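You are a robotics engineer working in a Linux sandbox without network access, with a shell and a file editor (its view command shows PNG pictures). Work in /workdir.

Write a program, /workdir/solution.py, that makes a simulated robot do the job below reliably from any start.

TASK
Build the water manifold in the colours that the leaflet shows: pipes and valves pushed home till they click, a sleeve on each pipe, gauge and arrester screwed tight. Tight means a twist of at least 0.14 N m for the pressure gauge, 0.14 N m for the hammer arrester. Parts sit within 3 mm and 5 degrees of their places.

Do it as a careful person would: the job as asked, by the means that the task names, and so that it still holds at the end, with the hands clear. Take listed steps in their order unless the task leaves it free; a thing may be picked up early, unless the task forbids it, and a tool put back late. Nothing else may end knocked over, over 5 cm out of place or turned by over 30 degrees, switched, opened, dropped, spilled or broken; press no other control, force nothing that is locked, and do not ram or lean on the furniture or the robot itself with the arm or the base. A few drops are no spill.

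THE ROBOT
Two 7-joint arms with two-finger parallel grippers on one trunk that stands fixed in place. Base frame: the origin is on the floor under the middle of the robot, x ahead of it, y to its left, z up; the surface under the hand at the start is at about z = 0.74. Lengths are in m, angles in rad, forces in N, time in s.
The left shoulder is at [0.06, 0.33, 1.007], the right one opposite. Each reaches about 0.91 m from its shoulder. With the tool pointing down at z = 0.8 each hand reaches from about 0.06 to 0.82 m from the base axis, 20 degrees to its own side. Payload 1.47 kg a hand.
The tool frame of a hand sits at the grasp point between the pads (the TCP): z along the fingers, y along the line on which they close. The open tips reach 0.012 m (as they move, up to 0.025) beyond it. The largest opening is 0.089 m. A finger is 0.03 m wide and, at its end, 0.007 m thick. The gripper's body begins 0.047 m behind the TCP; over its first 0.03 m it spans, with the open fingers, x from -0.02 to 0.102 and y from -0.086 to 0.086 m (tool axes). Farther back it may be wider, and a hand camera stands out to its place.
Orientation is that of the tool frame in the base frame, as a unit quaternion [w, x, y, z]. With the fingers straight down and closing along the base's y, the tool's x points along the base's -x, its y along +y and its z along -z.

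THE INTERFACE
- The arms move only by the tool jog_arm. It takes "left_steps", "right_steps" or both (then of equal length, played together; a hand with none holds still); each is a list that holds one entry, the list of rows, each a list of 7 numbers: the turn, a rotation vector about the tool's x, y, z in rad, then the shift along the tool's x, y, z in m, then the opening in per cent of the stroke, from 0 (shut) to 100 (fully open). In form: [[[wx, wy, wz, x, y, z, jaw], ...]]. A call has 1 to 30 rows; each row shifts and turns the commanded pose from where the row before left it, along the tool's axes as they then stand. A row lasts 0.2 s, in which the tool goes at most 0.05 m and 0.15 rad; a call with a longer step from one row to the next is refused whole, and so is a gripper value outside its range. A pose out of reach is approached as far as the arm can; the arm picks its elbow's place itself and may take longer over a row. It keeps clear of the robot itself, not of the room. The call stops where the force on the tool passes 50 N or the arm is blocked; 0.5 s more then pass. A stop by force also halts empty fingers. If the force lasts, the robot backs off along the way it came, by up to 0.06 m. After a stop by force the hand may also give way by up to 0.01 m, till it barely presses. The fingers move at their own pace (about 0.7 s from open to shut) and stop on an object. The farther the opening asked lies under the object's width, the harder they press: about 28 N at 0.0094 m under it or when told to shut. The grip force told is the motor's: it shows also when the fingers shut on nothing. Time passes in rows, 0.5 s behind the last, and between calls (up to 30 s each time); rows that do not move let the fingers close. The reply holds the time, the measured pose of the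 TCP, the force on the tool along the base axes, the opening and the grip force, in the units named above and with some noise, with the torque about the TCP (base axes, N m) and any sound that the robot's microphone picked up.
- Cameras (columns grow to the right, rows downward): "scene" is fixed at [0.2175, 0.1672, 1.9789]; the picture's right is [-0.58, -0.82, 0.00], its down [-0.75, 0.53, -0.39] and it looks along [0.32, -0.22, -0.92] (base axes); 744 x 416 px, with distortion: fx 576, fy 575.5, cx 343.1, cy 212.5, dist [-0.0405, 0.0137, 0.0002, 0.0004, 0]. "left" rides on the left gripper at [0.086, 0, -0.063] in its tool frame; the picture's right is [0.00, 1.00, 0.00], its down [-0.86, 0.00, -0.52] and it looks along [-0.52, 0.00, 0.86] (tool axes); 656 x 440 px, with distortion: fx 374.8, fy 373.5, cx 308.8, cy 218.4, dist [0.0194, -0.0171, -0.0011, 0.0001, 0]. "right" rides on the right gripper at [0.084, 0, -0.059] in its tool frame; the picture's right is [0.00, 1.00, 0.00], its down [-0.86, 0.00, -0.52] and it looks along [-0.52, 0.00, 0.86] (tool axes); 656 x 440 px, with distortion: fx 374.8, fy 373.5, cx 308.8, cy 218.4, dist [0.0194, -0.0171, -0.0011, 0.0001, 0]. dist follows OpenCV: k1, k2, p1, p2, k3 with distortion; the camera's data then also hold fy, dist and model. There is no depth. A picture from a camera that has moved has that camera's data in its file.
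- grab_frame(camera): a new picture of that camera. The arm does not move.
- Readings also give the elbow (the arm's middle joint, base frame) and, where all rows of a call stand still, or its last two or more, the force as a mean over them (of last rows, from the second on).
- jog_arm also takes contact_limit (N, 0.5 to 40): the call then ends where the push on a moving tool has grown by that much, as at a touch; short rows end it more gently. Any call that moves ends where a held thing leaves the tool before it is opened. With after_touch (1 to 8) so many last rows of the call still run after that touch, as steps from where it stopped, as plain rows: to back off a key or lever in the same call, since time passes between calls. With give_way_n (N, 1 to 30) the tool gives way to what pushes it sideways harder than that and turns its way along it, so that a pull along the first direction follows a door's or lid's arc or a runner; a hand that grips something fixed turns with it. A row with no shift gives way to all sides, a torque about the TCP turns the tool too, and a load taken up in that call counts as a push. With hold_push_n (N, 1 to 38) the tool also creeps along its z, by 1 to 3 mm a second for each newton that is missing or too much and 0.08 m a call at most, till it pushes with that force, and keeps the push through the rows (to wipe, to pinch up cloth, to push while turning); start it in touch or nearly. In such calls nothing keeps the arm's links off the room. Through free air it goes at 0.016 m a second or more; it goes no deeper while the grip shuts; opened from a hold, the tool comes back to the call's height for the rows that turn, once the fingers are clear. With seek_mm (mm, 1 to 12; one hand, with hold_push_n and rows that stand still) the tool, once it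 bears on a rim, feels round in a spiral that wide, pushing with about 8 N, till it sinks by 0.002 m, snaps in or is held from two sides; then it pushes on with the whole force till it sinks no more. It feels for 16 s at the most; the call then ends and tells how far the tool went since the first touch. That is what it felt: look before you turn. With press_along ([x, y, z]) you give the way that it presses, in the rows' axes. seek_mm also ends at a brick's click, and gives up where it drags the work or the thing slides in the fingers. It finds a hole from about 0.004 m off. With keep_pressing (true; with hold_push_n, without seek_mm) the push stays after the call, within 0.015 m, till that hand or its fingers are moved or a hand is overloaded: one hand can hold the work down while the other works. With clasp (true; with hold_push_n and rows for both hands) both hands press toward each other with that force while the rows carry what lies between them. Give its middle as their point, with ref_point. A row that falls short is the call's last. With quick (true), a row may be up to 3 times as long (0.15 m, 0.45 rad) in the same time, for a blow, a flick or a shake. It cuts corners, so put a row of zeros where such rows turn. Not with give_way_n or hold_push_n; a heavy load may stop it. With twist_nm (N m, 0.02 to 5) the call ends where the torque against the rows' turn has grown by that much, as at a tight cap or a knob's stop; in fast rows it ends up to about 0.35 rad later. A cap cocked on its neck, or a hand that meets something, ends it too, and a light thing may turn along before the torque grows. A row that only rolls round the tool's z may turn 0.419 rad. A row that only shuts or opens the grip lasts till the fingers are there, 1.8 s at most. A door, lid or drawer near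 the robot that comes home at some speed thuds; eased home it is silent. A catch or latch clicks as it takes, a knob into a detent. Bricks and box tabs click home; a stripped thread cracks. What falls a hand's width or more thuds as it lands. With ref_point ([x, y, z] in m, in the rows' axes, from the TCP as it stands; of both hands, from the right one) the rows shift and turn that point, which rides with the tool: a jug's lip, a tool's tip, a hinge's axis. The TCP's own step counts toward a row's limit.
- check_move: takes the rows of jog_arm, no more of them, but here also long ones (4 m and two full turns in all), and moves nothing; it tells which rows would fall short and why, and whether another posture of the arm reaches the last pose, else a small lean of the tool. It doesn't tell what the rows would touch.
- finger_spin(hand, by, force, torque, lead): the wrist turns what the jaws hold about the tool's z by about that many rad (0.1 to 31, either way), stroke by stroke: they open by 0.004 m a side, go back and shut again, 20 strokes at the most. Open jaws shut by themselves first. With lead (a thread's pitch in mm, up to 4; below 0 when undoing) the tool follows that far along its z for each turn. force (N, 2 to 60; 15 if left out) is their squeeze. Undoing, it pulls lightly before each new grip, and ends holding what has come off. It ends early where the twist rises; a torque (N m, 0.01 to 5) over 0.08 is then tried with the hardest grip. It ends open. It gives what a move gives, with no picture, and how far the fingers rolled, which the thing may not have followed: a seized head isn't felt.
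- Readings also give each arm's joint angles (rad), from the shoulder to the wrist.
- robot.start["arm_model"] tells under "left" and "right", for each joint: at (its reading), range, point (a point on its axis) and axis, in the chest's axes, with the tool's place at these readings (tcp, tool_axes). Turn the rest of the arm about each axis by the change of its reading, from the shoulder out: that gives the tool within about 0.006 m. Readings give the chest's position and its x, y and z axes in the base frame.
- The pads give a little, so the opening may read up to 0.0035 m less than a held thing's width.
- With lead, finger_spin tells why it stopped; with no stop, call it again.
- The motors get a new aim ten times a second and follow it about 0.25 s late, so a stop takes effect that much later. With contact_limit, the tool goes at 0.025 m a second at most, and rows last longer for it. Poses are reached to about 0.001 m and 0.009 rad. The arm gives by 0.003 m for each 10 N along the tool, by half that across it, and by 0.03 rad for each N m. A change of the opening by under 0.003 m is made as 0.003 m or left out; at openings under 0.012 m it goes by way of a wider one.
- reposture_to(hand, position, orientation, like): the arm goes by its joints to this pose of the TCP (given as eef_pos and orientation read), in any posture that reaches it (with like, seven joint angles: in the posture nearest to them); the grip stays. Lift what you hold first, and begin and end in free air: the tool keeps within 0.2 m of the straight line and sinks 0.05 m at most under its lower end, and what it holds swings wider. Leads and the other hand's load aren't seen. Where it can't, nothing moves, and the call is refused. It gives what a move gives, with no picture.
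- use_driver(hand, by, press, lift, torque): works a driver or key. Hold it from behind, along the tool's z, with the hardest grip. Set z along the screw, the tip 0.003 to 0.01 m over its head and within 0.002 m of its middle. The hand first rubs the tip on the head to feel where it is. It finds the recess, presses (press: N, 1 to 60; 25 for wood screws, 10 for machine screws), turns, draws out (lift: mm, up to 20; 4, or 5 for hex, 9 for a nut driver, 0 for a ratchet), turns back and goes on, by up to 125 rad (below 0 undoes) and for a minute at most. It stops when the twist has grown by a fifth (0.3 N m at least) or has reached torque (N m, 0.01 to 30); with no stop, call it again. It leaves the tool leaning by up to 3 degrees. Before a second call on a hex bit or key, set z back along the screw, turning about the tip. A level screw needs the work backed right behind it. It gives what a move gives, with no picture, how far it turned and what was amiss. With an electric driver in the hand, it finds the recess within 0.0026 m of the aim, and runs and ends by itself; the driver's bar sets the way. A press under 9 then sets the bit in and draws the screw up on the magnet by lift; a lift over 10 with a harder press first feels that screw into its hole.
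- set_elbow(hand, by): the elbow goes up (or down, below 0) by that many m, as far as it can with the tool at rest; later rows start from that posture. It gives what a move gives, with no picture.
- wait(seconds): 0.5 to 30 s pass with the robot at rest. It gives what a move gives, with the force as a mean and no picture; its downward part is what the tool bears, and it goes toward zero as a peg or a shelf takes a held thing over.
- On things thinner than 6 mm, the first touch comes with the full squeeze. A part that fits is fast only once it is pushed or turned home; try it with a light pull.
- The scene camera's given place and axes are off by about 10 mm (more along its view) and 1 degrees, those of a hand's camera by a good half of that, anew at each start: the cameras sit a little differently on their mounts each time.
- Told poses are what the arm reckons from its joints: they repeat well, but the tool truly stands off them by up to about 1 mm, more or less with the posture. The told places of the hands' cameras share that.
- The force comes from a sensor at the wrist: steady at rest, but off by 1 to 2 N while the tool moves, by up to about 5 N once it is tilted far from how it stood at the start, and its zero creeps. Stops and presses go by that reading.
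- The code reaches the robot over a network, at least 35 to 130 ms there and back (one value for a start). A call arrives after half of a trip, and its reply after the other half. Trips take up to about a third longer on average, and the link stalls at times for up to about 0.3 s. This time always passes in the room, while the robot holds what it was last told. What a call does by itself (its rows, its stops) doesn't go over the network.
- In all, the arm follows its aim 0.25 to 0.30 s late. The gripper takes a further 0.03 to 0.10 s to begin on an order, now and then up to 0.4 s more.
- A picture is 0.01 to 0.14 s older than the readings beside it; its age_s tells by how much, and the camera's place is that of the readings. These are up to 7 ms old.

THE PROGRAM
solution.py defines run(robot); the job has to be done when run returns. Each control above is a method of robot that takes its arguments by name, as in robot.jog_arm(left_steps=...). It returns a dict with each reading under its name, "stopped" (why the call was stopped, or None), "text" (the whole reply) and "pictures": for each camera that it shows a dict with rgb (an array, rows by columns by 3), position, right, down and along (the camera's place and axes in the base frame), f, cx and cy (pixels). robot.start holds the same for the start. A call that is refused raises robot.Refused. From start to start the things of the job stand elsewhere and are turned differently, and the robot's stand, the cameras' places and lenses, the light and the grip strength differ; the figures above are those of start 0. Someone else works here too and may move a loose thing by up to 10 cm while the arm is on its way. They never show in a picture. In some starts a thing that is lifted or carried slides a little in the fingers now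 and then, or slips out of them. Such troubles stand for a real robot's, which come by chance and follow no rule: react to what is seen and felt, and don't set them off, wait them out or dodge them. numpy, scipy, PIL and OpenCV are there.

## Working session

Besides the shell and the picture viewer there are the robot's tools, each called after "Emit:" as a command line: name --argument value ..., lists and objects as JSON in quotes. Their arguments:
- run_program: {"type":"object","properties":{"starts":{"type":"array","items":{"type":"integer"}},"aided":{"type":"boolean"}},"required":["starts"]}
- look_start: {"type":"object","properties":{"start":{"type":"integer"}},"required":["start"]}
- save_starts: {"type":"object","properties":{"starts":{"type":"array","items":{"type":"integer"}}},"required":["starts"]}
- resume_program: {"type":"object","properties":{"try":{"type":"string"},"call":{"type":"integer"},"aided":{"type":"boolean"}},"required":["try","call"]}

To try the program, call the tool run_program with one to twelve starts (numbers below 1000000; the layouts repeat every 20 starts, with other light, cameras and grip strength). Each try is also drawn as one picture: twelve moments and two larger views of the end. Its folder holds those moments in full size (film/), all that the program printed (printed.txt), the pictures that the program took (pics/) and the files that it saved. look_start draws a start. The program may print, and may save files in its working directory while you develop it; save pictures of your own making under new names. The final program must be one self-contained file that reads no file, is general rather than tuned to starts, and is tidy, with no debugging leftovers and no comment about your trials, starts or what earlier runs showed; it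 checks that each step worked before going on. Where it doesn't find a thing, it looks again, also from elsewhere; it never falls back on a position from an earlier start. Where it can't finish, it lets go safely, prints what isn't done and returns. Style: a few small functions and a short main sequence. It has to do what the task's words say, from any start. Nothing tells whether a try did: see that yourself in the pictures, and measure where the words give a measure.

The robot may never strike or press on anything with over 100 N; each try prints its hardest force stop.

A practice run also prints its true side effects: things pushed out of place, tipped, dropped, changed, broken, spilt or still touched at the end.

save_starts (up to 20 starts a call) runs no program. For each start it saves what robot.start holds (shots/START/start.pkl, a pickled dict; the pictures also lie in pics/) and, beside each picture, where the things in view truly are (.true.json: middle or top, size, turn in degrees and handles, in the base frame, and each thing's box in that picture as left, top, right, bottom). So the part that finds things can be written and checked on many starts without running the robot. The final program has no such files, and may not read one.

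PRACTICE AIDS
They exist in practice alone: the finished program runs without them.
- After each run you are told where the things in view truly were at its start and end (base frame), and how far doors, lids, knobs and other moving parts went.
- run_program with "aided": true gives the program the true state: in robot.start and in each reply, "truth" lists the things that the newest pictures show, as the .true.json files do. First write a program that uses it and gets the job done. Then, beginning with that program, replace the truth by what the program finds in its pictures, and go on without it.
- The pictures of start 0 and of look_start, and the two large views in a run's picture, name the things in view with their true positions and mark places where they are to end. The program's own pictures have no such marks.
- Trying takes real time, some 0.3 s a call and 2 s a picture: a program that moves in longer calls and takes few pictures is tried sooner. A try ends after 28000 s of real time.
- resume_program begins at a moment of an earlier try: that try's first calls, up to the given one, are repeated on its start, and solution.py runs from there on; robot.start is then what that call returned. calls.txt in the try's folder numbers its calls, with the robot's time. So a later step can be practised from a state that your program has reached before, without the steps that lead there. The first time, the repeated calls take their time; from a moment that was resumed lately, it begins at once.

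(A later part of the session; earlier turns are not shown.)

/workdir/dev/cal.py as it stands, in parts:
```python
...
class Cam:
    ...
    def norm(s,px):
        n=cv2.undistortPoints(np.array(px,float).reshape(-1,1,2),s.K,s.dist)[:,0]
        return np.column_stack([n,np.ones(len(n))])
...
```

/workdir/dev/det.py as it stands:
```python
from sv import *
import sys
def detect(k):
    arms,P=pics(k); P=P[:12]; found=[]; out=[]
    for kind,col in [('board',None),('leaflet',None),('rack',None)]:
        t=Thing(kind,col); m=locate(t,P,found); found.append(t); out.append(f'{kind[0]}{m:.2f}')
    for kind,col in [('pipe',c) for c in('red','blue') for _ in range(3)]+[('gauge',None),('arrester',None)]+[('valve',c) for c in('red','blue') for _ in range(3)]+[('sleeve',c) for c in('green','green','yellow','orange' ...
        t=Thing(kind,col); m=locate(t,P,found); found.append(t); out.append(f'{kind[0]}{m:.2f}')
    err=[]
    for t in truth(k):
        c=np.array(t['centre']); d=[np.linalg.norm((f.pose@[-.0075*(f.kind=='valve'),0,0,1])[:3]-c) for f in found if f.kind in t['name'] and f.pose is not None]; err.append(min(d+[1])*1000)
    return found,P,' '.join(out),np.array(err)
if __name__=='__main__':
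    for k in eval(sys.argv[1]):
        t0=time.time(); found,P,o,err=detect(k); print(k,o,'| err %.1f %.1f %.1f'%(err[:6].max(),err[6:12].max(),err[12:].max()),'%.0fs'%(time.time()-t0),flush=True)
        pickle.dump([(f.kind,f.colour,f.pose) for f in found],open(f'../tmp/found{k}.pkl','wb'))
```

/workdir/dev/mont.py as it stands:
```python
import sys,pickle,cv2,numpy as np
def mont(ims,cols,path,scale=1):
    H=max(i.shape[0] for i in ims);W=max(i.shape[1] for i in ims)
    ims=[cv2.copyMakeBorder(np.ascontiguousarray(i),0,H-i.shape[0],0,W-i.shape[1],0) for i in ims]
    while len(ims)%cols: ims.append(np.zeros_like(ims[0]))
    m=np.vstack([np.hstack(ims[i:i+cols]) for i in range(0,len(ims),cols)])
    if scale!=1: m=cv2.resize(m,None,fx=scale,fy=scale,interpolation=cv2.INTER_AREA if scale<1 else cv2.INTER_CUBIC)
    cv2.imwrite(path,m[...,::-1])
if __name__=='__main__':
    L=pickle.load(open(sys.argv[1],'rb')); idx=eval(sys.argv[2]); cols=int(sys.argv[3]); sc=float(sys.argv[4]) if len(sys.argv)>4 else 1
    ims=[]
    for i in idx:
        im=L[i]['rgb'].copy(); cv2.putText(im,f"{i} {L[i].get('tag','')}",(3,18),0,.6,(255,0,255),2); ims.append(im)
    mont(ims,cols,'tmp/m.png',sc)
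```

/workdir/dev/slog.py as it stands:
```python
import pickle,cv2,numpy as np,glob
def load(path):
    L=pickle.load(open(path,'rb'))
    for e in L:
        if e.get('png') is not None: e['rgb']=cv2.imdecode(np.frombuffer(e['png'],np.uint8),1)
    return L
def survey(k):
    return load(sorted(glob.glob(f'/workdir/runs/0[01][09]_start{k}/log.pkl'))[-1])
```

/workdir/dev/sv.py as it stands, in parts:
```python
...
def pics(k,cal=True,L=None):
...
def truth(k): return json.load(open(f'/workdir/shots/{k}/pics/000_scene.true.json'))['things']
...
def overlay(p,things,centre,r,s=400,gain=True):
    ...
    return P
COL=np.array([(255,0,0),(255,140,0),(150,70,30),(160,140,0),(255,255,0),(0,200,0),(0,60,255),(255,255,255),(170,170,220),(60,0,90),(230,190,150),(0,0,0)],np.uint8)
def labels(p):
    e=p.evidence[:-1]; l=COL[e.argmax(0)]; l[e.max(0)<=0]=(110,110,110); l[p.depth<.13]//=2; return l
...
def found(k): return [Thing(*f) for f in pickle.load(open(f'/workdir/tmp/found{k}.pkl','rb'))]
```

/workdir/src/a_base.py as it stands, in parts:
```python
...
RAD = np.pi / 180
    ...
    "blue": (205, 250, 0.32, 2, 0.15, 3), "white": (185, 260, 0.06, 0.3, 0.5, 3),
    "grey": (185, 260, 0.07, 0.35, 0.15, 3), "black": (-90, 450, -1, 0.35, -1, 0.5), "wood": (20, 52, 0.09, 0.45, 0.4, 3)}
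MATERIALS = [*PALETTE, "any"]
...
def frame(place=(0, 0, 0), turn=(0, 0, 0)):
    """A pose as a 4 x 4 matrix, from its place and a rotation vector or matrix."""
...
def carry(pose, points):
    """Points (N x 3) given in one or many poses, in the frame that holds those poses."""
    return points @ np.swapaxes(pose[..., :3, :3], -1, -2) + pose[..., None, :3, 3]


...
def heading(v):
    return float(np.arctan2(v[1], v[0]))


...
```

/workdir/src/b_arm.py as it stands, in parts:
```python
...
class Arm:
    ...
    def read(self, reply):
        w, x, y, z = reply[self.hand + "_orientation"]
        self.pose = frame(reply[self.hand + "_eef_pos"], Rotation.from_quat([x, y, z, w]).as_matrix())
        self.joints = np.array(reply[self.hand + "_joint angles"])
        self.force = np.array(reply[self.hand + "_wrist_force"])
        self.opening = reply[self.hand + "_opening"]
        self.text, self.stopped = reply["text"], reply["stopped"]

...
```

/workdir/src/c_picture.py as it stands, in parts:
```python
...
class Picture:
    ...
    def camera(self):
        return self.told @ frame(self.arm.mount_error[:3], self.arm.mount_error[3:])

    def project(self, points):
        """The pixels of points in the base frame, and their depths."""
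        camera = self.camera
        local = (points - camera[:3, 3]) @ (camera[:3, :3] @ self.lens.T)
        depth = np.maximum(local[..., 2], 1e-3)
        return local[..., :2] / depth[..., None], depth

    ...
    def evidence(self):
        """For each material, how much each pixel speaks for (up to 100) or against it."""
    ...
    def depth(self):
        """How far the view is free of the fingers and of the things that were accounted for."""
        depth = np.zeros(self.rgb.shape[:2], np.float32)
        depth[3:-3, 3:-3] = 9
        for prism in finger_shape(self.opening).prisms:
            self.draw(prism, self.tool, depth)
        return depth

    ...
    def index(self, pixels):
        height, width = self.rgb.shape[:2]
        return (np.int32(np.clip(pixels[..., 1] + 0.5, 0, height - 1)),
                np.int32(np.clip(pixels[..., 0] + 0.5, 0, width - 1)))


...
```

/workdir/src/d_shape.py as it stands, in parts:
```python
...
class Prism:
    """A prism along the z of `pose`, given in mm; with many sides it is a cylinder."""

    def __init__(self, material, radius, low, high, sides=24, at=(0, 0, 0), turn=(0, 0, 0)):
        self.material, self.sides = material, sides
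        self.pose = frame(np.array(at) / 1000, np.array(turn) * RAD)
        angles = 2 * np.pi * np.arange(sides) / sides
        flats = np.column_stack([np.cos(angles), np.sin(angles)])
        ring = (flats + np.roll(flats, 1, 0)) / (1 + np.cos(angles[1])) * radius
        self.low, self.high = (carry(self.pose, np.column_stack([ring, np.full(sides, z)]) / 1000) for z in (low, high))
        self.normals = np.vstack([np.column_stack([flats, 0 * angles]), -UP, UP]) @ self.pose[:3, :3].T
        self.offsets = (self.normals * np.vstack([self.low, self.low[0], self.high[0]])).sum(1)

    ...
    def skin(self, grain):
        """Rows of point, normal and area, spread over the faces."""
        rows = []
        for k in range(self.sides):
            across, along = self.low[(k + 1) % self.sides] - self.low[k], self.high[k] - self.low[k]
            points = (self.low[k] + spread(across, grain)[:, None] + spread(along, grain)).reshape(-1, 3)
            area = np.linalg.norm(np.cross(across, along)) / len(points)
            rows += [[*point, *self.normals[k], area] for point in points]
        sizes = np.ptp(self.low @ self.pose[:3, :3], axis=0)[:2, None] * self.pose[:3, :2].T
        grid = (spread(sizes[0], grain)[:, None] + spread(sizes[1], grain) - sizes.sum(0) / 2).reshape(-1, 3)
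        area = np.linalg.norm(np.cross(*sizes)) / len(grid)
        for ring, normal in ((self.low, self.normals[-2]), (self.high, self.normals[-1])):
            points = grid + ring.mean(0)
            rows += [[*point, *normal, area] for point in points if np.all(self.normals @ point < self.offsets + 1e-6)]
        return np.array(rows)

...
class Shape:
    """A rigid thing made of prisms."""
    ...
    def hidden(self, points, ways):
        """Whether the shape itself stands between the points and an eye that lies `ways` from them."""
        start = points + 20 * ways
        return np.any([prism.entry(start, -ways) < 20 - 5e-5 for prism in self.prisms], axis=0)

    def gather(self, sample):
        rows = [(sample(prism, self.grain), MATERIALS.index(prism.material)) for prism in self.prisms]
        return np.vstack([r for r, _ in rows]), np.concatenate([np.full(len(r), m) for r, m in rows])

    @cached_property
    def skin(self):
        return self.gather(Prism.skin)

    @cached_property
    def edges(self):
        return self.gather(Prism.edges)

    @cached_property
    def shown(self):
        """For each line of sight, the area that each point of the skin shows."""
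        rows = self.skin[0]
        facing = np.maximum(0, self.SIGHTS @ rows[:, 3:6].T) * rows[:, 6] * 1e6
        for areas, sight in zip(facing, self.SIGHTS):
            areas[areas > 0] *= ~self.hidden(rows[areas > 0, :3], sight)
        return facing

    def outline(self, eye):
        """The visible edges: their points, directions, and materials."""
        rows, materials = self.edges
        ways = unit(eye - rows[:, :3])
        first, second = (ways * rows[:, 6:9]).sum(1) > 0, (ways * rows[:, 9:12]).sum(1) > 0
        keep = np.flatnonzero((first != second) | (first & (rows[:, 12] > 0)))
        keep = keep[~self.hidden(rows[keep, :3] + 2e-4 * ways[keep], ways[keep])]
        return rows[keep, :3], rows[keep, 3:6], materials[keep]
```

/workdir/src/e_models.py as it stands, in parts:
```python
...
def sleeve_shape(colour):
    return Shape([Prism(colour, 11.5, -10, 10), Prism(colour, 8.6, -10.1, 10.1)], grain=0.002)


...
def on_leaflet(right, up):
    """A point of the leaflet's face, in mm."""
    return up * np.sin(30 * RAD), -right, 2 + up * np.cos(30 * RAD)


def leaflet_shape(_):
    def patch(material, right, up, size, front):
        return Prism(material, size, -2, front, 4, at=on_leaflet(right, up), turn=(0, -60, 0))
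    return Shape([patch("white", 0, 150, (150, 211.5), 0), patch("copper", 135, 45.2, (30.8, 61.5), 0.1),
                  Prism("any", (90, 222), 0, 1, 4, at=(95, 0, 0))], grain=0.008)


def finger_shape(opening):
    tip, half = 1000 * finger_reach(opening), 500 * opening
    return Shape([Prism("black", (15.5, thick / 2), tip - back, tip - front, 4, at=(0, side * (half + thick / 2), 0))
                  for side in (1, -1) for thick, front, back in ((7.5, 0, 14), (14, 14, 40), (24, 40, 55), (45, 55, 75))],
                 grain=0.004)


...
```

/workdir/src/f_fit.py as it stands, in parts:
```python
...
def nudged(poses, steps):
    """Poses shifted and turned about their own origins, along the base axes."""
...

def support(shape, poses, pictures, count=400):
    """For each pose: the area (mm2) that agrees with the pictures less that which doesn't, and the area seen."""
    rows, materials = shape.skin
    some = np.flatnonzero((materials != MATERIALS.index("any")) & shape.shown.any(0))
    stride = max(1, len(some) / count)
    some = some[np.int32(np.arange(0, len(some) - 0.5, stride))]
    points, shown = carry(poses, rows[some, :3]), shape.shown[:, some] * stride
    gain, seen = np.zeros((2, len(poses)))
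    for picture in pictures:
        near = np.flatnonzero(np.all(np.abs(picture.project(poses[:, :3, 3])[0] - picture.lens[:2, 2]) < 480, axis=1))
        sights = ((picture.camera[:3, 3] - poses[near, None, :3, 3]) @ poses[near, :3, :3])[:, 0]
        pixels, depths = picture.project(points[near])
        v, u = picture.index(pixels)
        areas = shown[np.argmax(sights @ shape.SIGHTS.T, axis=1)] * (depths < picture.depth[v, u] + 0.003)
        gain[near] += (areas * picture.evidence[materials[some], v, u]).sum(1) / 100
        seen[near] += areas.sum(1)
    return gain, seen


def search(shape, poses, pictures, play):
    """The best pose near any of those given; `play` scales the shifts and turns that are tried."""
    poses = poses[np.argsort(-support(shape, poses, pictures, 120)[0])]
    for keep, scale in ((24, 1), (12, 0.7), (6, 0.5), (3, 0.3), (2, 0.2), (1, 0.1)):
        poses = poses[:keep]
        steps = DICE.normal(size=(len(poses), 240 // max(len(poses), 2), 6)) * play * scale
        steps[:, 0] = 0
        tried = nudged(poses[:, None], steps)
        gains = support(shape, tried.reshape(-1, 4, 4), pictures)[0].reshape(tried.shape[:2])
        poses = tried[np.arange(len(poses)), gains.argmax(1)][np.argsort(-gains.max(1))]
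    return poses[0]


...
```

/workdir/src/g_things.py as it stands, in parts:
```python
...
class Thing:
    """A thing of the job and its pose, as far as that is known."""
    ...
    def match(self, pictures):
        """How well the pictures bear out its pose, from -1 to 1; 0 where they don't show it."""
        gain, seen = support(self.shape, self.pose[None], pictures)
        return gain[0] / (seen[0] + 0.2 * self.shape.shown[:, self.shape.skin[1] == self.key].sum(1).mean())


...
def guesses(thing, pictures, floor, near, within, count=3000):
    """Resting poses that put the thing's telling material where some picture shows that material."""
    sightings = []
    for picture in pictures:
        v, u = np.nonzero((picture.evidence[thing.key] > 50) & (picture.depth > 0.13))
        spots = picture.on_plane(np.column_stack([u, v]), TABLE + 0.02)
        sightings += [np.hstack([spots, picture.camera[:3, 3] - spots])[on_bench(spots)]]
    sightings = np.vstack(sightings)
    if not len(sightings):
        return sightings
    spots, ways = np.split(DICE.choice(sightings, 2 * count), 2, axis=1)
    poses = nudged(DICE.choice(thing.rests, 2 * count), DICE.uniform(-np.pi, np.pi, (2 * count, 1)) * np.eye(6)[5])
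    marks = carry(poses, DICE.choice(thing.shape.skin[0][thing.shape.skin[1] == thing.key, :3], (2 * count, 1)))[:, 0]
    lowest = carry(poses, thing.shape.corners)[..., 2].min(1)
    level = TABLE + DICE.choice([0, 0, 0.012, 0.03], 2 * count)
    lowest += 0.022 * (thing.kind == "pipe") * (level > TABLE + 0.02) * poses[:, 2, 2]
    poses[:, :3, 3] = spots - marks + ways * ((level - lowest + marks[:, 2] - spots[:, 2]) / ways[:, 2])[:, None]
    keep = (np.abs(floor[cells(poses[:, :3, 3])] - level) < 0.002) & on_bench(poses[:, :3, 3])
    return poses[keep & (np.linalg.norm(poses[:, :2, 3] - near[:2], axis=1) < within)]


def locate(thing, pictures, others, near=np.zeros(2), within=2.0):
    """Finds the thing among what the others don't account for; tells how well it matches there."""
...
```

View /workdir/tmp/m.png

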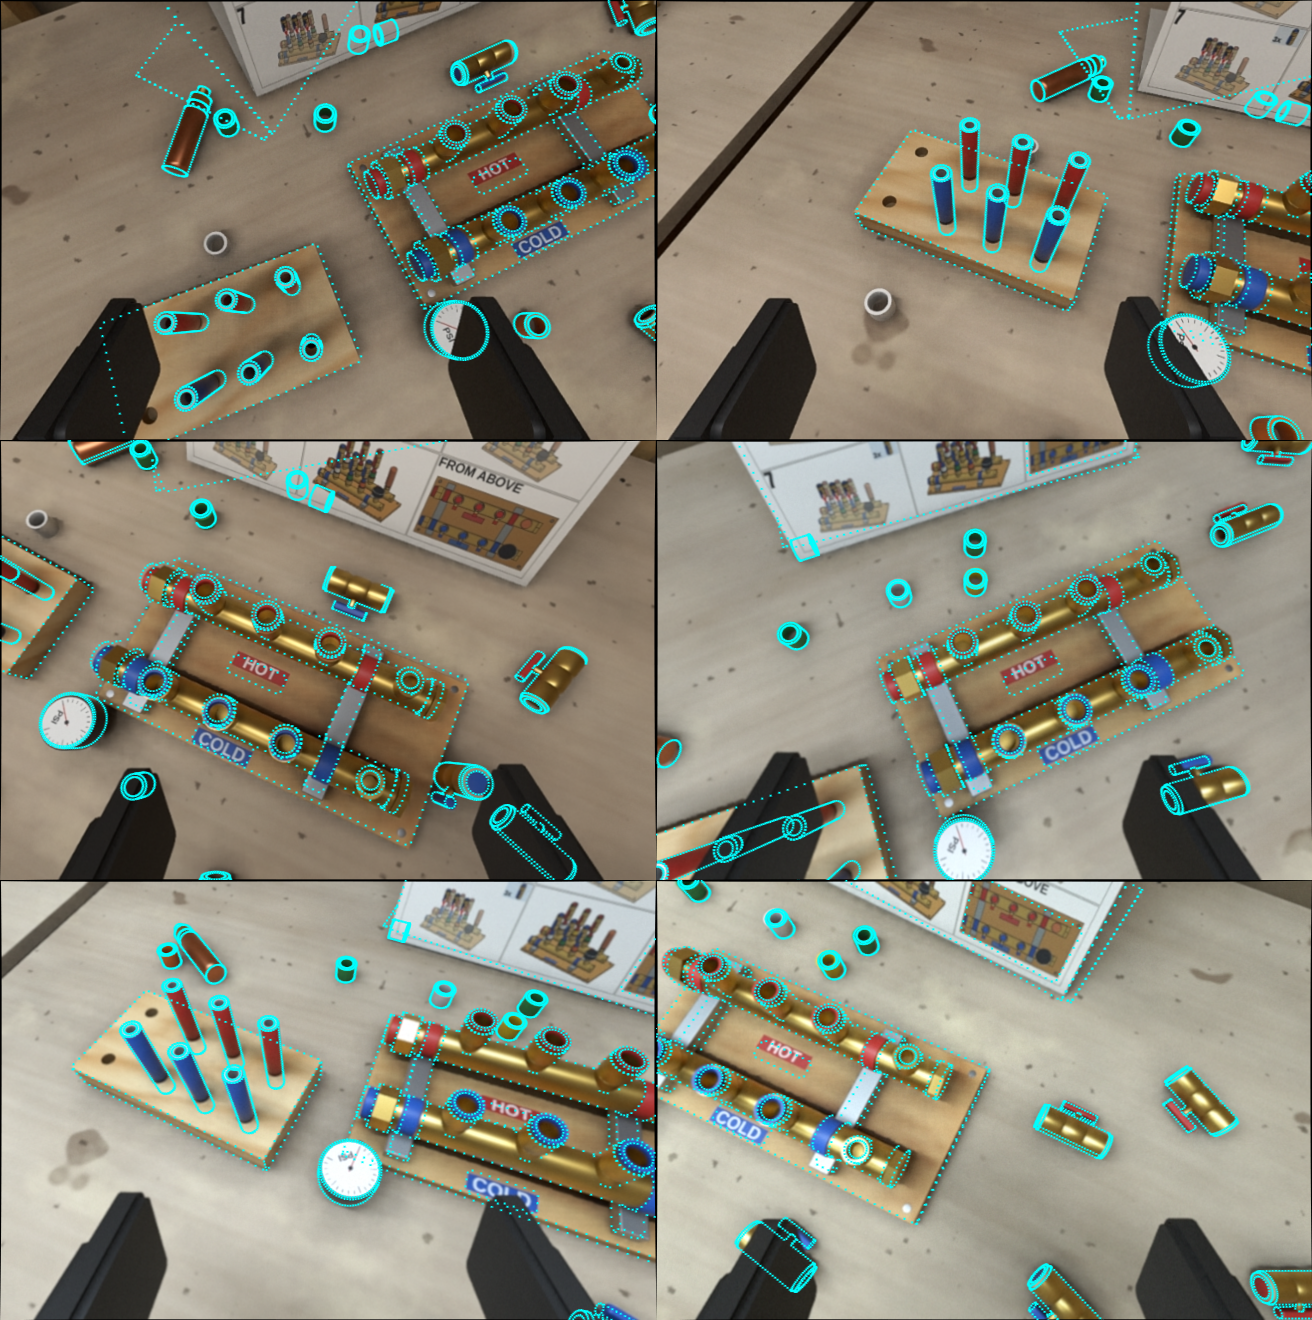

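```bash
cd /workdir && python3 - <<'E'
s=open('src/d_shape.py').read()
a=s.index('    @cached_property\n    def shown'); b=s.index('    def outline')
s=s[:a]+'''    @cached_property
    def shown(self):
        """For each line of sight, the areas (mm2) of those points of the skin that are not hidden."""
        rows = self.skin[0]
        shown = np.float32(self.SIGHTS @ rows[:, 3:6].T > 0) * rows[:, 6] * 1e6
        for areas, sight in zip(shown, self.SIGHTS):
            areas[areas > 0] *= ~self.hidden(rows[areas > 0, :3], sight)
        return shown

'''+s[b:]
open('src/d_shape.py','w').write(s)
s=open('src/f_fit.py').read()
a=s.index('def support'); b=s.index('def search')
s=s[:a]+'''def support(shape, poses, pictures, count=400):
    """For each pose: the pixels that agree with the pictures less those that don't, and all that show it."""
    rows, materials = shape.skin
    some = np.flatnonzero((materials != MATERIALS.index("any")) & shape.shown.any(0))
    stride = max(1, len(some) / count)
    some = some[np.int32(np.arange(0, len(some) - 0.5, stride))]
    points, normals, shown = rows[some, :3], rows[some, 3:6], shape.shown[:, some] * stride
    placed, (gain, seen) = carry(poses, points), np.zeros((2, len(poses)))
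    for picture in pictures:
        near = np.flatnonzero(np.all(np.abs(picture.project(poses[:, :3, 3])[0] - picture.lens[:2, 2]) < 520, axis=1))
        eyes = ((picture.camera[:3, 3] - poses[near, None, :3, 3]) @ poses[near, :3, :3])[:, 0]
        pixels, depths = picture.project(placed[near])
        v, u = picture.index(pixels)
        facing = np.maximum(0, eyes @ normals.T - (points * normals).sum(1)) * (depths < picture.depth[v, u] + 0.003)
        areas = shown[np.argmax(eyes @ shape.SIGHTS.T, axis=1)] * facing * 0.14 / np.maximum(depths, 0.03) ** 3
        gain[near] += (areas * picture.evidence[materials[some], v, u]).sum(1) / 100
        seen[near] += areas.sum(1)
    return gain, seen


'''+s[b:]
open('src/f_fit.py','w').write(s)
s=open('src/g_things.py').read()
s=s.replace("(seen[0] + 0.2 * self.shape","(seen[0] + 0.1 * self.shape")
open('src/g_things.py','w').write(s)
E
cd dev; cat > x.py <<'E'
from sv import *
for k in range(0,20):
    arms,P=pics(k); P=P[:12]; b=found(k)[0]; t=Thing('leaflet'); m=locate(t,P,[b]); l=t.pose
    print(k,l[:2,3]*1000,round(heading(l[:3,0])/RAD,1),round(m,2),flush=True)
E
time python3 x.py
```

```text
0 [248.11 191.2 ] 150.7 0.21
1 [281.81 271.08] 178.8 0.38
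2 [941.79  -5.35] 34.9 0.52
3 [946.55  -6.1 ] 44.5 0.55
4 [932.68 -12.78] 35.2 -0.99
5 [247.35 319.23] 166.5 0.32
6 [971.31 176.11] 143.8 0.37
7 [991.11  84.33] 33.7 0.46
8 [947.56 -29.99] 36.0 0.55
9 [948.85  40.64] 37.3 0.54
10 [950.76 218.26] 21.8 1.0
11 [271.71 149.3 ] 135.8 0.25
12 [377.27 107.82] 120.6 0.2
13 [855.25  -6.44] 2.3 0.38
14 [947.1    3.94] 35.7 0.54
15 [933.68 -24.46] 33.4 0.52
16 [961.98 183.12] 20.4 1.0
17 [954.8  -26.42] 39.8 0.56
18 [898.17  12.44] -177.1 0.37
19 [958.53 -40.75] 48.9 0.58
real	1m5.404s
user	1m37.456s
sys	0m1.753s
```

```bash
cd /workdir && python3 - <<'E'
s=open('src/e_models.py').read()
a=s.index('def leaflet_shape'); b=s.index('def finger_shape')
s=s[:a]+'''def leaflet_shape(_):
    def patch(material, right, up, size, front):
        return Prism(material, size, front - 1, front, 4, at=on_leaflet(right, up), turn=(0, -60, 0))
    drawings = [patch("any", right, up, (22, 42), 0.1) for right in (-135, 0, 135) for up in (40, 128, 216)]
    return Shape([patch("white", 0, 150, (150, 211.5), 0), patch("any", 0, 150, (150, 211.5), -1), *drawings,
                  patch("any", 135, 45.2, (30.8, 61.5), 0.2), Prism("any", (90, 222), 0, 1, 4, at=(95, 0, 0))], grain=0.008)


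'''+s[b:]
open('src/e_models.py','w').write(s)
s=open('src/g_things.py').read()
s=s.replace("""    poses = nudged(DICE.choice(thing.rests, 2 * count), DICE.uniform(-np.pi, np.pi, (2 * count, 1)) * np.eye(6)[5])
""","""    yaws = DICE.uniform(-1, 1, (2 * count, 1)) * (0.5 if thing.kind == "leaflet" else np.pi)
    poses = nudged(DICE.choice(thing.rests, 2 * count), yaws * np.eye(6)[5])
""")
open('src/g_things.py','w').write(s)
E
cd dev; time python3 x.py
```

```text
0 [862.41 -15.72] -2.2 0.42
1 [951.72 -72.35] 36.6 -1.0
2 [848.91  -7.33] -5.1 0.61
3 [845.63   4.41] 3.6 0.9
4 [946.25 -46.45] 30.5 0.58
5 [841.79  37.2 ] 4.6 -0.76
6 [934.39 -10.23] 26.7 0.51
7 [980.25  91.72] 36.6 0.53
8 [944.78  41.71] 28.8 0.64
9 [943.    40.21] 31.2 0.61
10 [976.1  188.65] 20.6 1.0
11 [953.38 -57.1 ] 32.4 0.59
12 [944.29  83.46] 36.4 0.57
13 [854.25  -0.91] 1.9 0.84
14 [860.74   8.58] -4.7 -0.84
15 [822.48  36.64] 7.9 0.31
16 [974.25 168.91] 18.8 -0.58
17 [838.58  14.66] 1.3 0.48
18 [826.14   5.96] -5.7 0.91
19 [970.83 -71.67] 35.6 0.64
real	1m5.511s
user	1m37.246s
sys	0m1.101s
```

```bash
cd /workdir && sed -i 's/depth = np.zeros(self.rgb.shape\[:2\], np.float32)/depth = np.full(self.rgb.shape[:2], -1, np.float32)/' src/c_picture.py && cd dev; cat > x.py <<'E'
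from sv import *
for k in range(0,8):
    arms,P=pics(k); P=P[:12]; b=found(k)[0]; t=Thing('leaflet'); m=locate(t,P,[b]); l=t.pose
    print(k,l[:2,3]*1000,round(heading(l[:3,0])/RAD,1),round(m,2),[int(support(t.shape,l[None],[p])[0][0]) for p in P],flush=True)
E
time python3 x.py
```

```text
0 [ 859.63 -154.7 ] 1.8 0.88 [0, 2585, 3251, 0, 0, 6749, 0, 11515, 21792, 1459, 0, 13463]
1 [853.34 -85.54] -0.1 0.89 [0, 5921, 8930, 0, 0, 12797, 0, 7260, 17734, 643, 0, 11653]
2 [847.31 -32.61] -5.0 0.92 [0, 8553, 12974, 0, 0, 13592, 0, 8819, 15010, 2418, 0, 10446]
3 [846.42   4.16] 4.0 0.9 [0, 10612, 14215, 0, 0, 13170, 0, 5103, 10552, 1555, 0, 8910]
4 [854.   -51.84] -2.0 0.87 [0, 3946, 7691, 0, 0, 11021, 0, 6464, 14081, 659, 0, 9636]
5 [848.14  46.66] 0.4 0.91 [0, 12980, 18593, 0, 0, 16008, 0, 4093, 8672, 1981, 0, 8533]
6 [860.19 -12.25] -4.6 0.88 [0, 7155, 9947, 0, 0, 10423, 0, 2922, 9279, 0, 0, 6120]
7 [903.12  74.17] 4.4 0.86 [0, 6305, 12704, 0, 0, 8122, 0, 1733, 2506, 0, 0, 2648]
real	0m30.714s
user	0m43.126s
sys	0m0.801s
```

```bash
cd /workdir/dev && (OMP_NUM_THREADS=1 python3 det.py "range(0,10)" > ../tmp/d0.txt & OMP_NUM_THREADS=1 python3 det.py "range(10,20)" > ../tmp/d1.txt; wait); cat ../tmp/d0.txt ../tmp/d1.txt
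```

```text
0 b0.51 l0.90 r0.51 p0.43 p0.39 p0.19 p0.59 p0.44 p0.45 g0.81 a0.82 v0.45 v0.50 v0.55 v0.58 v0.63 v0.70 s0.77 s0.64 s0.79 s0.89 s0.80 s0.45 | err 2.4 1.7 1.6 31s
1 b0.55 l0.89 r0.52 p0.41 p0.42 p0.32 p0.54 p0.40 p0.37 g0.74 a0.81 v0.63 v0.59 v0.53 v0.53 v0.56 v0.41 s0.94 s0.90 s0.55 s0.68 s0.54 s0.48 | err 185.1 3.0 0.9 18s
2 b0.57 l0.92 r0.62 p0.37 p0.26 p0.39 p0.32 p0.36 p0.34 g0.69 a0.75 v0.34 v0.50 v0.60 v0.51 v0.57 v0.68 s0.74 s0.49 s0.71 s0.74 s0.63 s0.50 | err 1.6 1.7 1.7 18s
3 b0.59 l0.90 r0.58 p0.39 p0.42 p0.39 p0.47 p0.44 p0.45 g0.83 a0.80 v0.56 v0.53 v0.52 v0.57 v0.57 v0.51 s0.63 s0.65 s0.75 s0.81 s0.45 s0.75 | err 2.2 2.1 2.0 18s
4 b0.56 l0.85 r0.58 p0.47 p0.40 p0.40 p0.57 p0.46 p0.46 g0.74 a0.81 v0.51 v0.66 v0.50 v0.61 v0.63 v0.67 s0.92 s0.80 s0.77 s0.59 s0.51 s0.68 | err 4.6 1.8 2.0 17s
5 b0.59 l0.90 r0.50 p0.37 p0.35 p0.43 p0.43 p0.38 p0.32 g0.78 a0.84 v0.64 v0.45 v0.45 v0.69 v0.63 v0.75 s0.72 s0.50 s0.82 s0.42 s0.74 s0.82 | err 2.2 2.7 1.8 18s
6 b0.54 l0.88 r0.57 p0.37 p0.36 p0.38 p0.41 p0.45 p0.41 g0.75 a0.74 v0.66 v0.54 v0.67 v0.62 v0.66 v0.58 s0.69 s0.64 s0.55 s0.78 s0.52 s0.04 | err 2.3 2.7 1.9 19s
7 b0.56 l0.86 r0.54 p0.37 p0.50 p0.46 p0.33 p0.33 p0.37 g0.76 a0.82 v0.56 v0.55 v0.68 v0.58 v0.70 v0.61 s0.75 s0.71 s0.79 s0.74 s0.50 s0.42 | err 125.5 2.3 1.3 18s
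8 b0.53 l0.89 r0.58 p0.27 p0.28 p0.29 p0.44 p0.44 p0.31 g0.72 a0.73 v0.49 v0.68 v0.38 v0.54 v0.60 v0.33 s0.89 s0.78 s0.83 s0.65 s0.71 s0.38 | err 2.0 2.3 3.4 18s
9 b0.55 l0.90 r0.56 p0.50 p0.49 p0.46 p0.44 p0.50 p0.44 g0.69 a0.68 v0.48 v0.64 v0.43 v0.50 v0.59 v0.59 s0.58 s0.73 s0.51 s0.68 s0.86 s0.67 | err 2.0 2.7 0.7 18s
10 b0.58 l0.92 r0.57 p0.51 p0.40 p0.34 p0.44 p0.32 p0.40 g0.81 a0.85 v0.52 v0.55 v0.65 v0.74 v0.47 v0.70 s0.75 s0.74 s0.45 s0.67 s0.76 s0.72 | err 1.7 1.3 1.8 30s
11 b0.55 l0.88 r0.53 p0.34 p0.39 p0.44 p0.49 p0.37 p0.45 g0.79 a0.77 v0.52 v0.54 v0.50 v0.59 v0.69 v0.50 s0.73 s0.79 s0.48 s0.51 s0.80 s0.73 | err 2.1 2.5 1.1 18s
12 b0.57 l0.87 r0.48 p0.34 p0.32 p0.33 p0.33 p0.39 p0.28 g0.31 a0.72 v0.67 v0.49 v0.60 v0.63 v0.55 v0.59 s0.78 s0.71 s0.49 s0.76 s0.73 s0.33 | err 1.3 1.5 1.1 18s
13 b0.51 l0.83 r0.50 p0.35 p0.29 p0.30 p0.46 p0.32 p0.29 g0.80 a0.73 v0.64 v0.45 v0.56 v0.48 v0.53 v0.51 s0.81 s0.68 s0.70 s0.55 s0.36 s0.35 | err 2.5 2.6 1.8 18s
14 b0.54 l0.89 r0.49 p0.40 p0.16 p0.30 p0.37 p0.44 p0.36 g0.71 a0.82 v0.54 v0.45 v0.39 v0.53 v0.45 v0.60 s0.80 s0.87 s0.81 s0.74 s0.70 s0.64 | err 2.2 2.2 1.0 18s
15 b0.55 l0.91 r0.45 p0.42 p0.37 p0.32 p0.42 p0.41 p0.48 g0.76 a0.84 v0.57 v0.66 v0.42 v0.53 v0.53 v0.50 s0.61 s0.82 s0.79 s0.73 s0.79 s0.54 | err 5.0 2.8 3.3 17s
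16 b0.55 l0.88 r0.55 p0.42 p0.40 p0.47 p0.42 p0.35 p0.34 g0.76 a0.81 v0.62 v0.55 v0.58 v0.57 v0.50 v0.51 s0.61 s0.87 s0.51 s0.69 s0.63 s0.12 | err 2.8 2.9 1.7 19s
17 b0.55 l0.90 r0.56 p0.43 p0.43 p0.46 p0.45 p0.41 p0.36 g0.78 a0.83 v0.52 v0.55 v0.48 v0.66 v0.54 v0.59 s0.67 s0.80 s0.69 s0.52 s0.77 s0.71 | err 2.0 2.6 0.6 18s
18 b0.58 l0.91 r0.57 p0.42 p0.29 p0.28 p0.41 p0.32 p0.28 g0.72 a0.88 v0.50 v0.55 v0.52 v0.69 v0.71 v0.65 s0.68 s0.78 s0.89 s0.82 s0.76 s0.38 | err 6.9 2.8 1.4 18s
19 b0.53 l0.86 r0.58 p0.41 p0.42 p0.29 p0.52 p0.44 p0.38 g0.76 a0.83 v0.47 v0.56 v0.59 v0.47 v0.59 v0.58 s0.92 s0.56 s0.71 s0.84 s0.74 s0.43 | err 2.3 2.5 2.1 18s
```

```bash
cd /workdir/dev && cat > x.py <<'E'
from sv import *
ims=[]
for k in (1,7,6,16,18,13):
    arms,P=pics(k); F=found(k)
    S=[np.array(t['centre']) for t in truth(k) if 'sleeve' in t['name']]
    S=sorted(S,key=lambda c:-min(np.linalg.norm(f.pose[:3,3]-c) for f in F[-6:-2]))[:2]
    c=min(S,key=lambda c:Thing('sleeve','white',frame(c)).match(P[:12]))
    t=Thing('sleeve','white',frame(c))
    print(k,c,t.match(P[:12]),[f.pose[:3,3].round(3) for f in F[-2:]])
    sel=sorted(P[:12],key=lambda p:-support(t.shape,t.pose[None],[p])[1][0])[:4]
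    for p in sel: ims.append(overlay(p,[],c,.03,s=170))
    for p in sel:
        p.evidence; p.depth; p.rgb=labels(p); bc=p.arm.bench_colour; p.arm.bench_colour=np.array((180,170,155.)); ims.append(overlay(p,[(t.shape,t.pose)],c,.03,s=170)); p.arm.bench_colour=bc
mont(ims,8,'../tmp/m.png')
E
python3 x.py
```

```text
1 [0.49 0.3  0.75] 0.23780463100643226 [array([0.7 , 0.22, 0.75]), array([0.44, 0.49, 0.75])]
7 [0.52 0.38 0.75] 0.19915663689394336 [array([0.56, 0.12, 0.75]), array([0.46, 0.49, 0.75])]
6 [0.49 0.33 0.75] 0.4718059779346431 [array([0.47, 0.11, 0.75]), array([0.5 , 0.33, 0.75])]
16 [0.34 0.24 0.75] 0.08648815857979528 [array([0.72, 0.24, 0.75]), array([0.34, 0.24, 0.75])]
18 [0.47 0.4  0.75] 0.05577169622495384 [array([0.86, 0.3 , 0.75]), array([0.47, 0.4 , 0.75])]
13 [0.52 0.01 0.75] 0.3144483488567243 [array([0.52, 0.01, 0.75]), array([0.68, 0.43, 0.75])]
```

View /workdir/tmp/m.png

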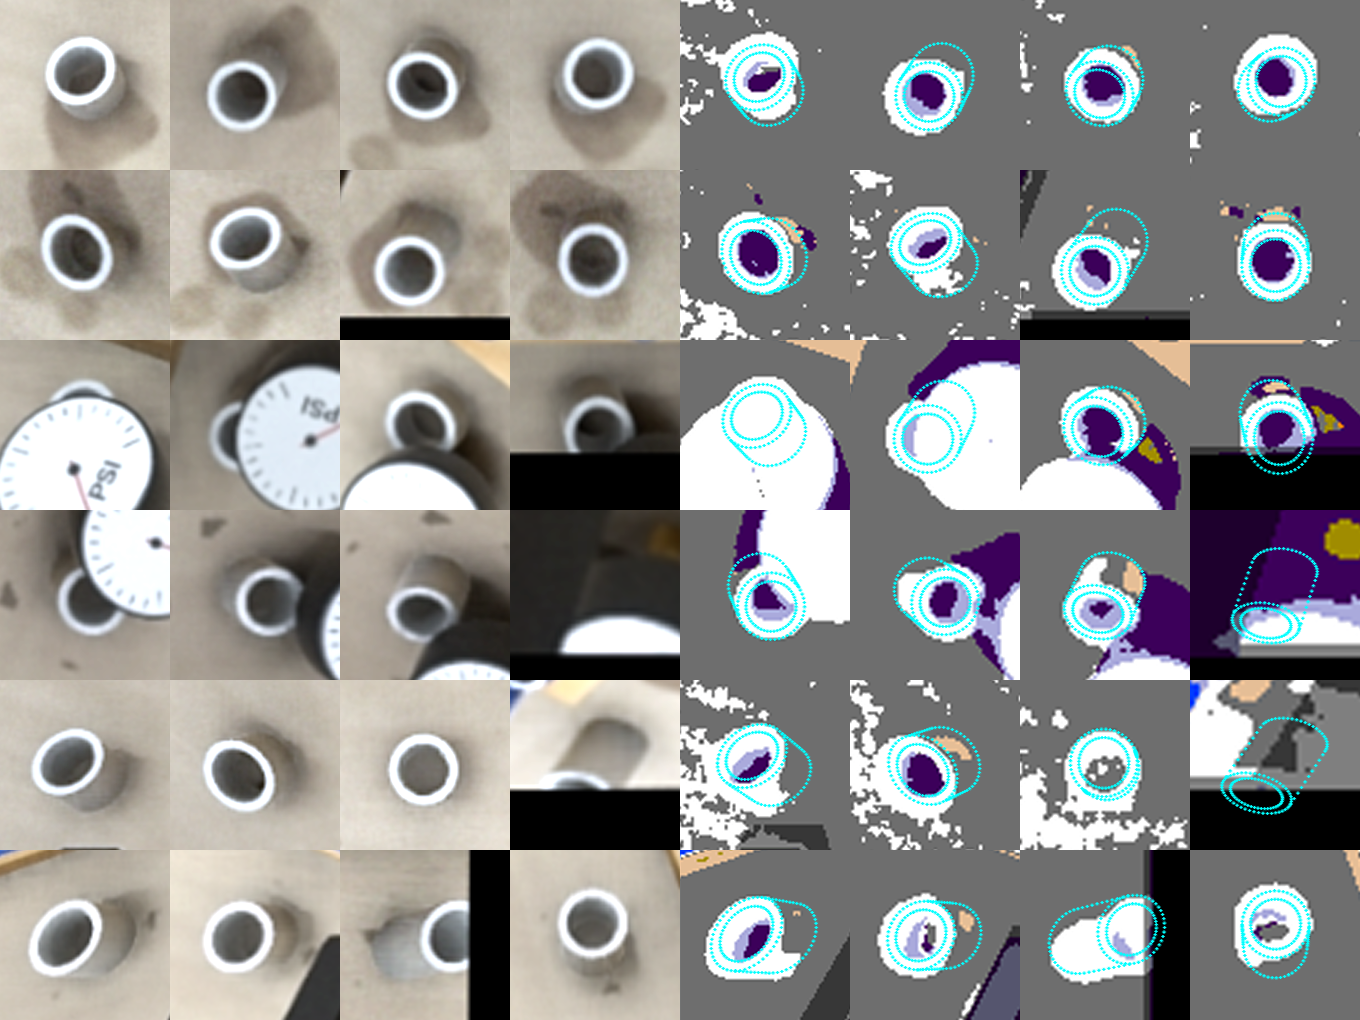

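```bash
cd /workdir && python3 - <<'E'
s=open('src/a_base.py').read()
s=s.replace('''"wood": (20, 52, 0.09, 0.45, 0.4, 3)}''','''"wood": (20, 52, 0.09, 0.45, 0.4, 3),
    "shade": (-90, 450, -1, 2, -1, 0.9)}''')
open('src/a_base.py','w').write(s)
s=open('src/d_shape.py').read()
s=s.replace('''at=(0, 0, 0), turn=(0, 0, 0)):
        self.material, self.sides = material, sides''','''at=(0, 0, 0), turn=(0, 0, 0), weight=1.0):
        self.material, self.sides, self.weight = material, sides, weight''')
s=s.replace('''self.offsets + 1e-6)]
        return np.array(rows)''','''self.offsets + 1e-6)]
        return np.array(rows) * [1, 1, 1, 1, 1, 1, self.weight]''')
open('src/d_shape.py','w').write(s)
s=open('src/e_models.py').read()
s=s.replace('''    return Shape([Prism(colour, 11.5, -10, 10), Prism(colour, 8.6, -10.1, 10.1)], grain=0.002)''','''    pale = colour == "white"
    return Shape([Prism(colour, 11.5, -10, 9.9, weight=0.25 if pale else 1), Prism(colour, 11.5, 9.9, 10),
                  Prism("shade" if pale else colour, 8.6, -10.1, 10.1, weight=0.6)], grain=0.002)''')
open('src/e_models.py','w').write(s)
s=open('dev/sv.py').read()
s=s.replace("(230,190,150),(0,0,0)]","(230,190,150),(60,60,60),(0,0,0)]")
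open('dev/sv.py','w').write(s)
E
cd dev; cat > x.py <<'E'
from sv import *
import sys
for k in eval(sys.argv[1]):
    arms,P=pics(k); P=P[:12]; F=found(k)[:-6]; o=[]
    S=np.array([t['centre'] for t in truth(k) if 'sleeve' in t['name']])
    for c in('green','green','yellow','orange','white','white','white'):
        t=Thing('sleeve',c); m=locate(t,P,F); F.append(t); o.append('%.2f/%.1f'%(m,1000*np.linalg.norm(S-t.pose[:3,3],axis=1).min()))
    print(k,*o,flush=True)
E
(OMP_NUM_THREADS=1 python3 x.py "range(0,10)" > ../tmp/d0.txt & OMP_NUM_THREADS=1 python3 x.py "range(10,20)" > ../tmp/d1.txt; wait); cat ../tmp/d0.txt ../tmp/d1.txt
```

```text
0 0.77/2.0 0.71/1.9 0.83/1.8 0.90/2.5 0.78/1.8 0.77/2.0 0.13/81.7
1 0.94/2.8 0.90/2.4 0.59/2.4 0.68/2.6 0.77/2.2 0.80/2.7 0.27/197.5
2 0.74/0.8 0.55/0.3 0.72/0.7 0.75/1.1 0.73/0.7 0.62/1.6 0.24/99.2
3 0.66/1.1 0.71/1.0 0.75/1.4 0.80/0.6 0.65/2.2 0.64/1.7 0.24/195.6
4 0.92/1.4 0.81/1.5 0.74/1.4 0.65/0.7 0.68/0.9 0.75/1.1 0.08/99.1
5 0.74/1.4 0.59/1.2 0.81/1.7 0.51/0.7 0.76/1.7 0.74/2.3 0.26/231.6
6 0.69/1.8 0.68/2.3 0.61/1.5 0.78/1.5 0.75/2.3 0.60/1.8 0.11/229.7
7 0.75/1.2 0.69/0.8 0.79/1.2 0.74/1.5 0.75/1.2 0.77/1.7 0.39/217.8
8 0.86/0.8 0.76/1.0 0.80/1.1 0.64/1.9 0.65/1.5 0.57/2.3 0.17/237.4
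9 0.64/1.3 0.72/1.6 0.54/1.1 0.69/1.7 0.65/2.3 0.60/1.9 0.22/178.3
10 0.75/1.7 0.76/1.5 0.48/0.8 0.70/1.8 0.76/1.7 0.79/1.5 0.30/199.9
11 0.73/1.4 0.78/1.8 0.49/2.1 0.56/1.3 0.73/2.1 0.70/1.8 0.33/533.1
12 0.79/1.1 0.72/1.0 0.59/1.1 0.78/0.8 0.72/0.9 0.70/1.3 0.45/293.3
13 0.80/2.3 0.72/2.3 0.72/2.5 0.63/1.5 0.63/1.1 0.78/2.2 0.04/127.4
14 0.80/2.4 0.86/1.6 0.79/1.7 0.74/2.1 0.73/1.6 0.75/1.7 0.25/373.4
15 0.69/2.0 0.83/2.5 0.79/2.5 0.73/2.0 0.72/3.0 0.66/1.3 0.57/158.7
16 0.68/2.5 0.85/2.6 0.53/2.3 0.70/1.7 0.70/2.7 0.56/1.7 0.53/209.0
17 0.79/1.6 0.69/1.1 0.70/1.4 0.58/1.3 0.68/2.0 0.71/2.1 0.25/291.9
18 0.80/2.3 0.73/2.1 0.91/2.3 0.82/2.2 0.74/2.4 0.78/2.3 0.31/189.8
19 0.93/2.1 0.61/1.4 0.71/0.9 0.85/0.3 0.77/1.2 0.51/0.2 0.29/275.5
```

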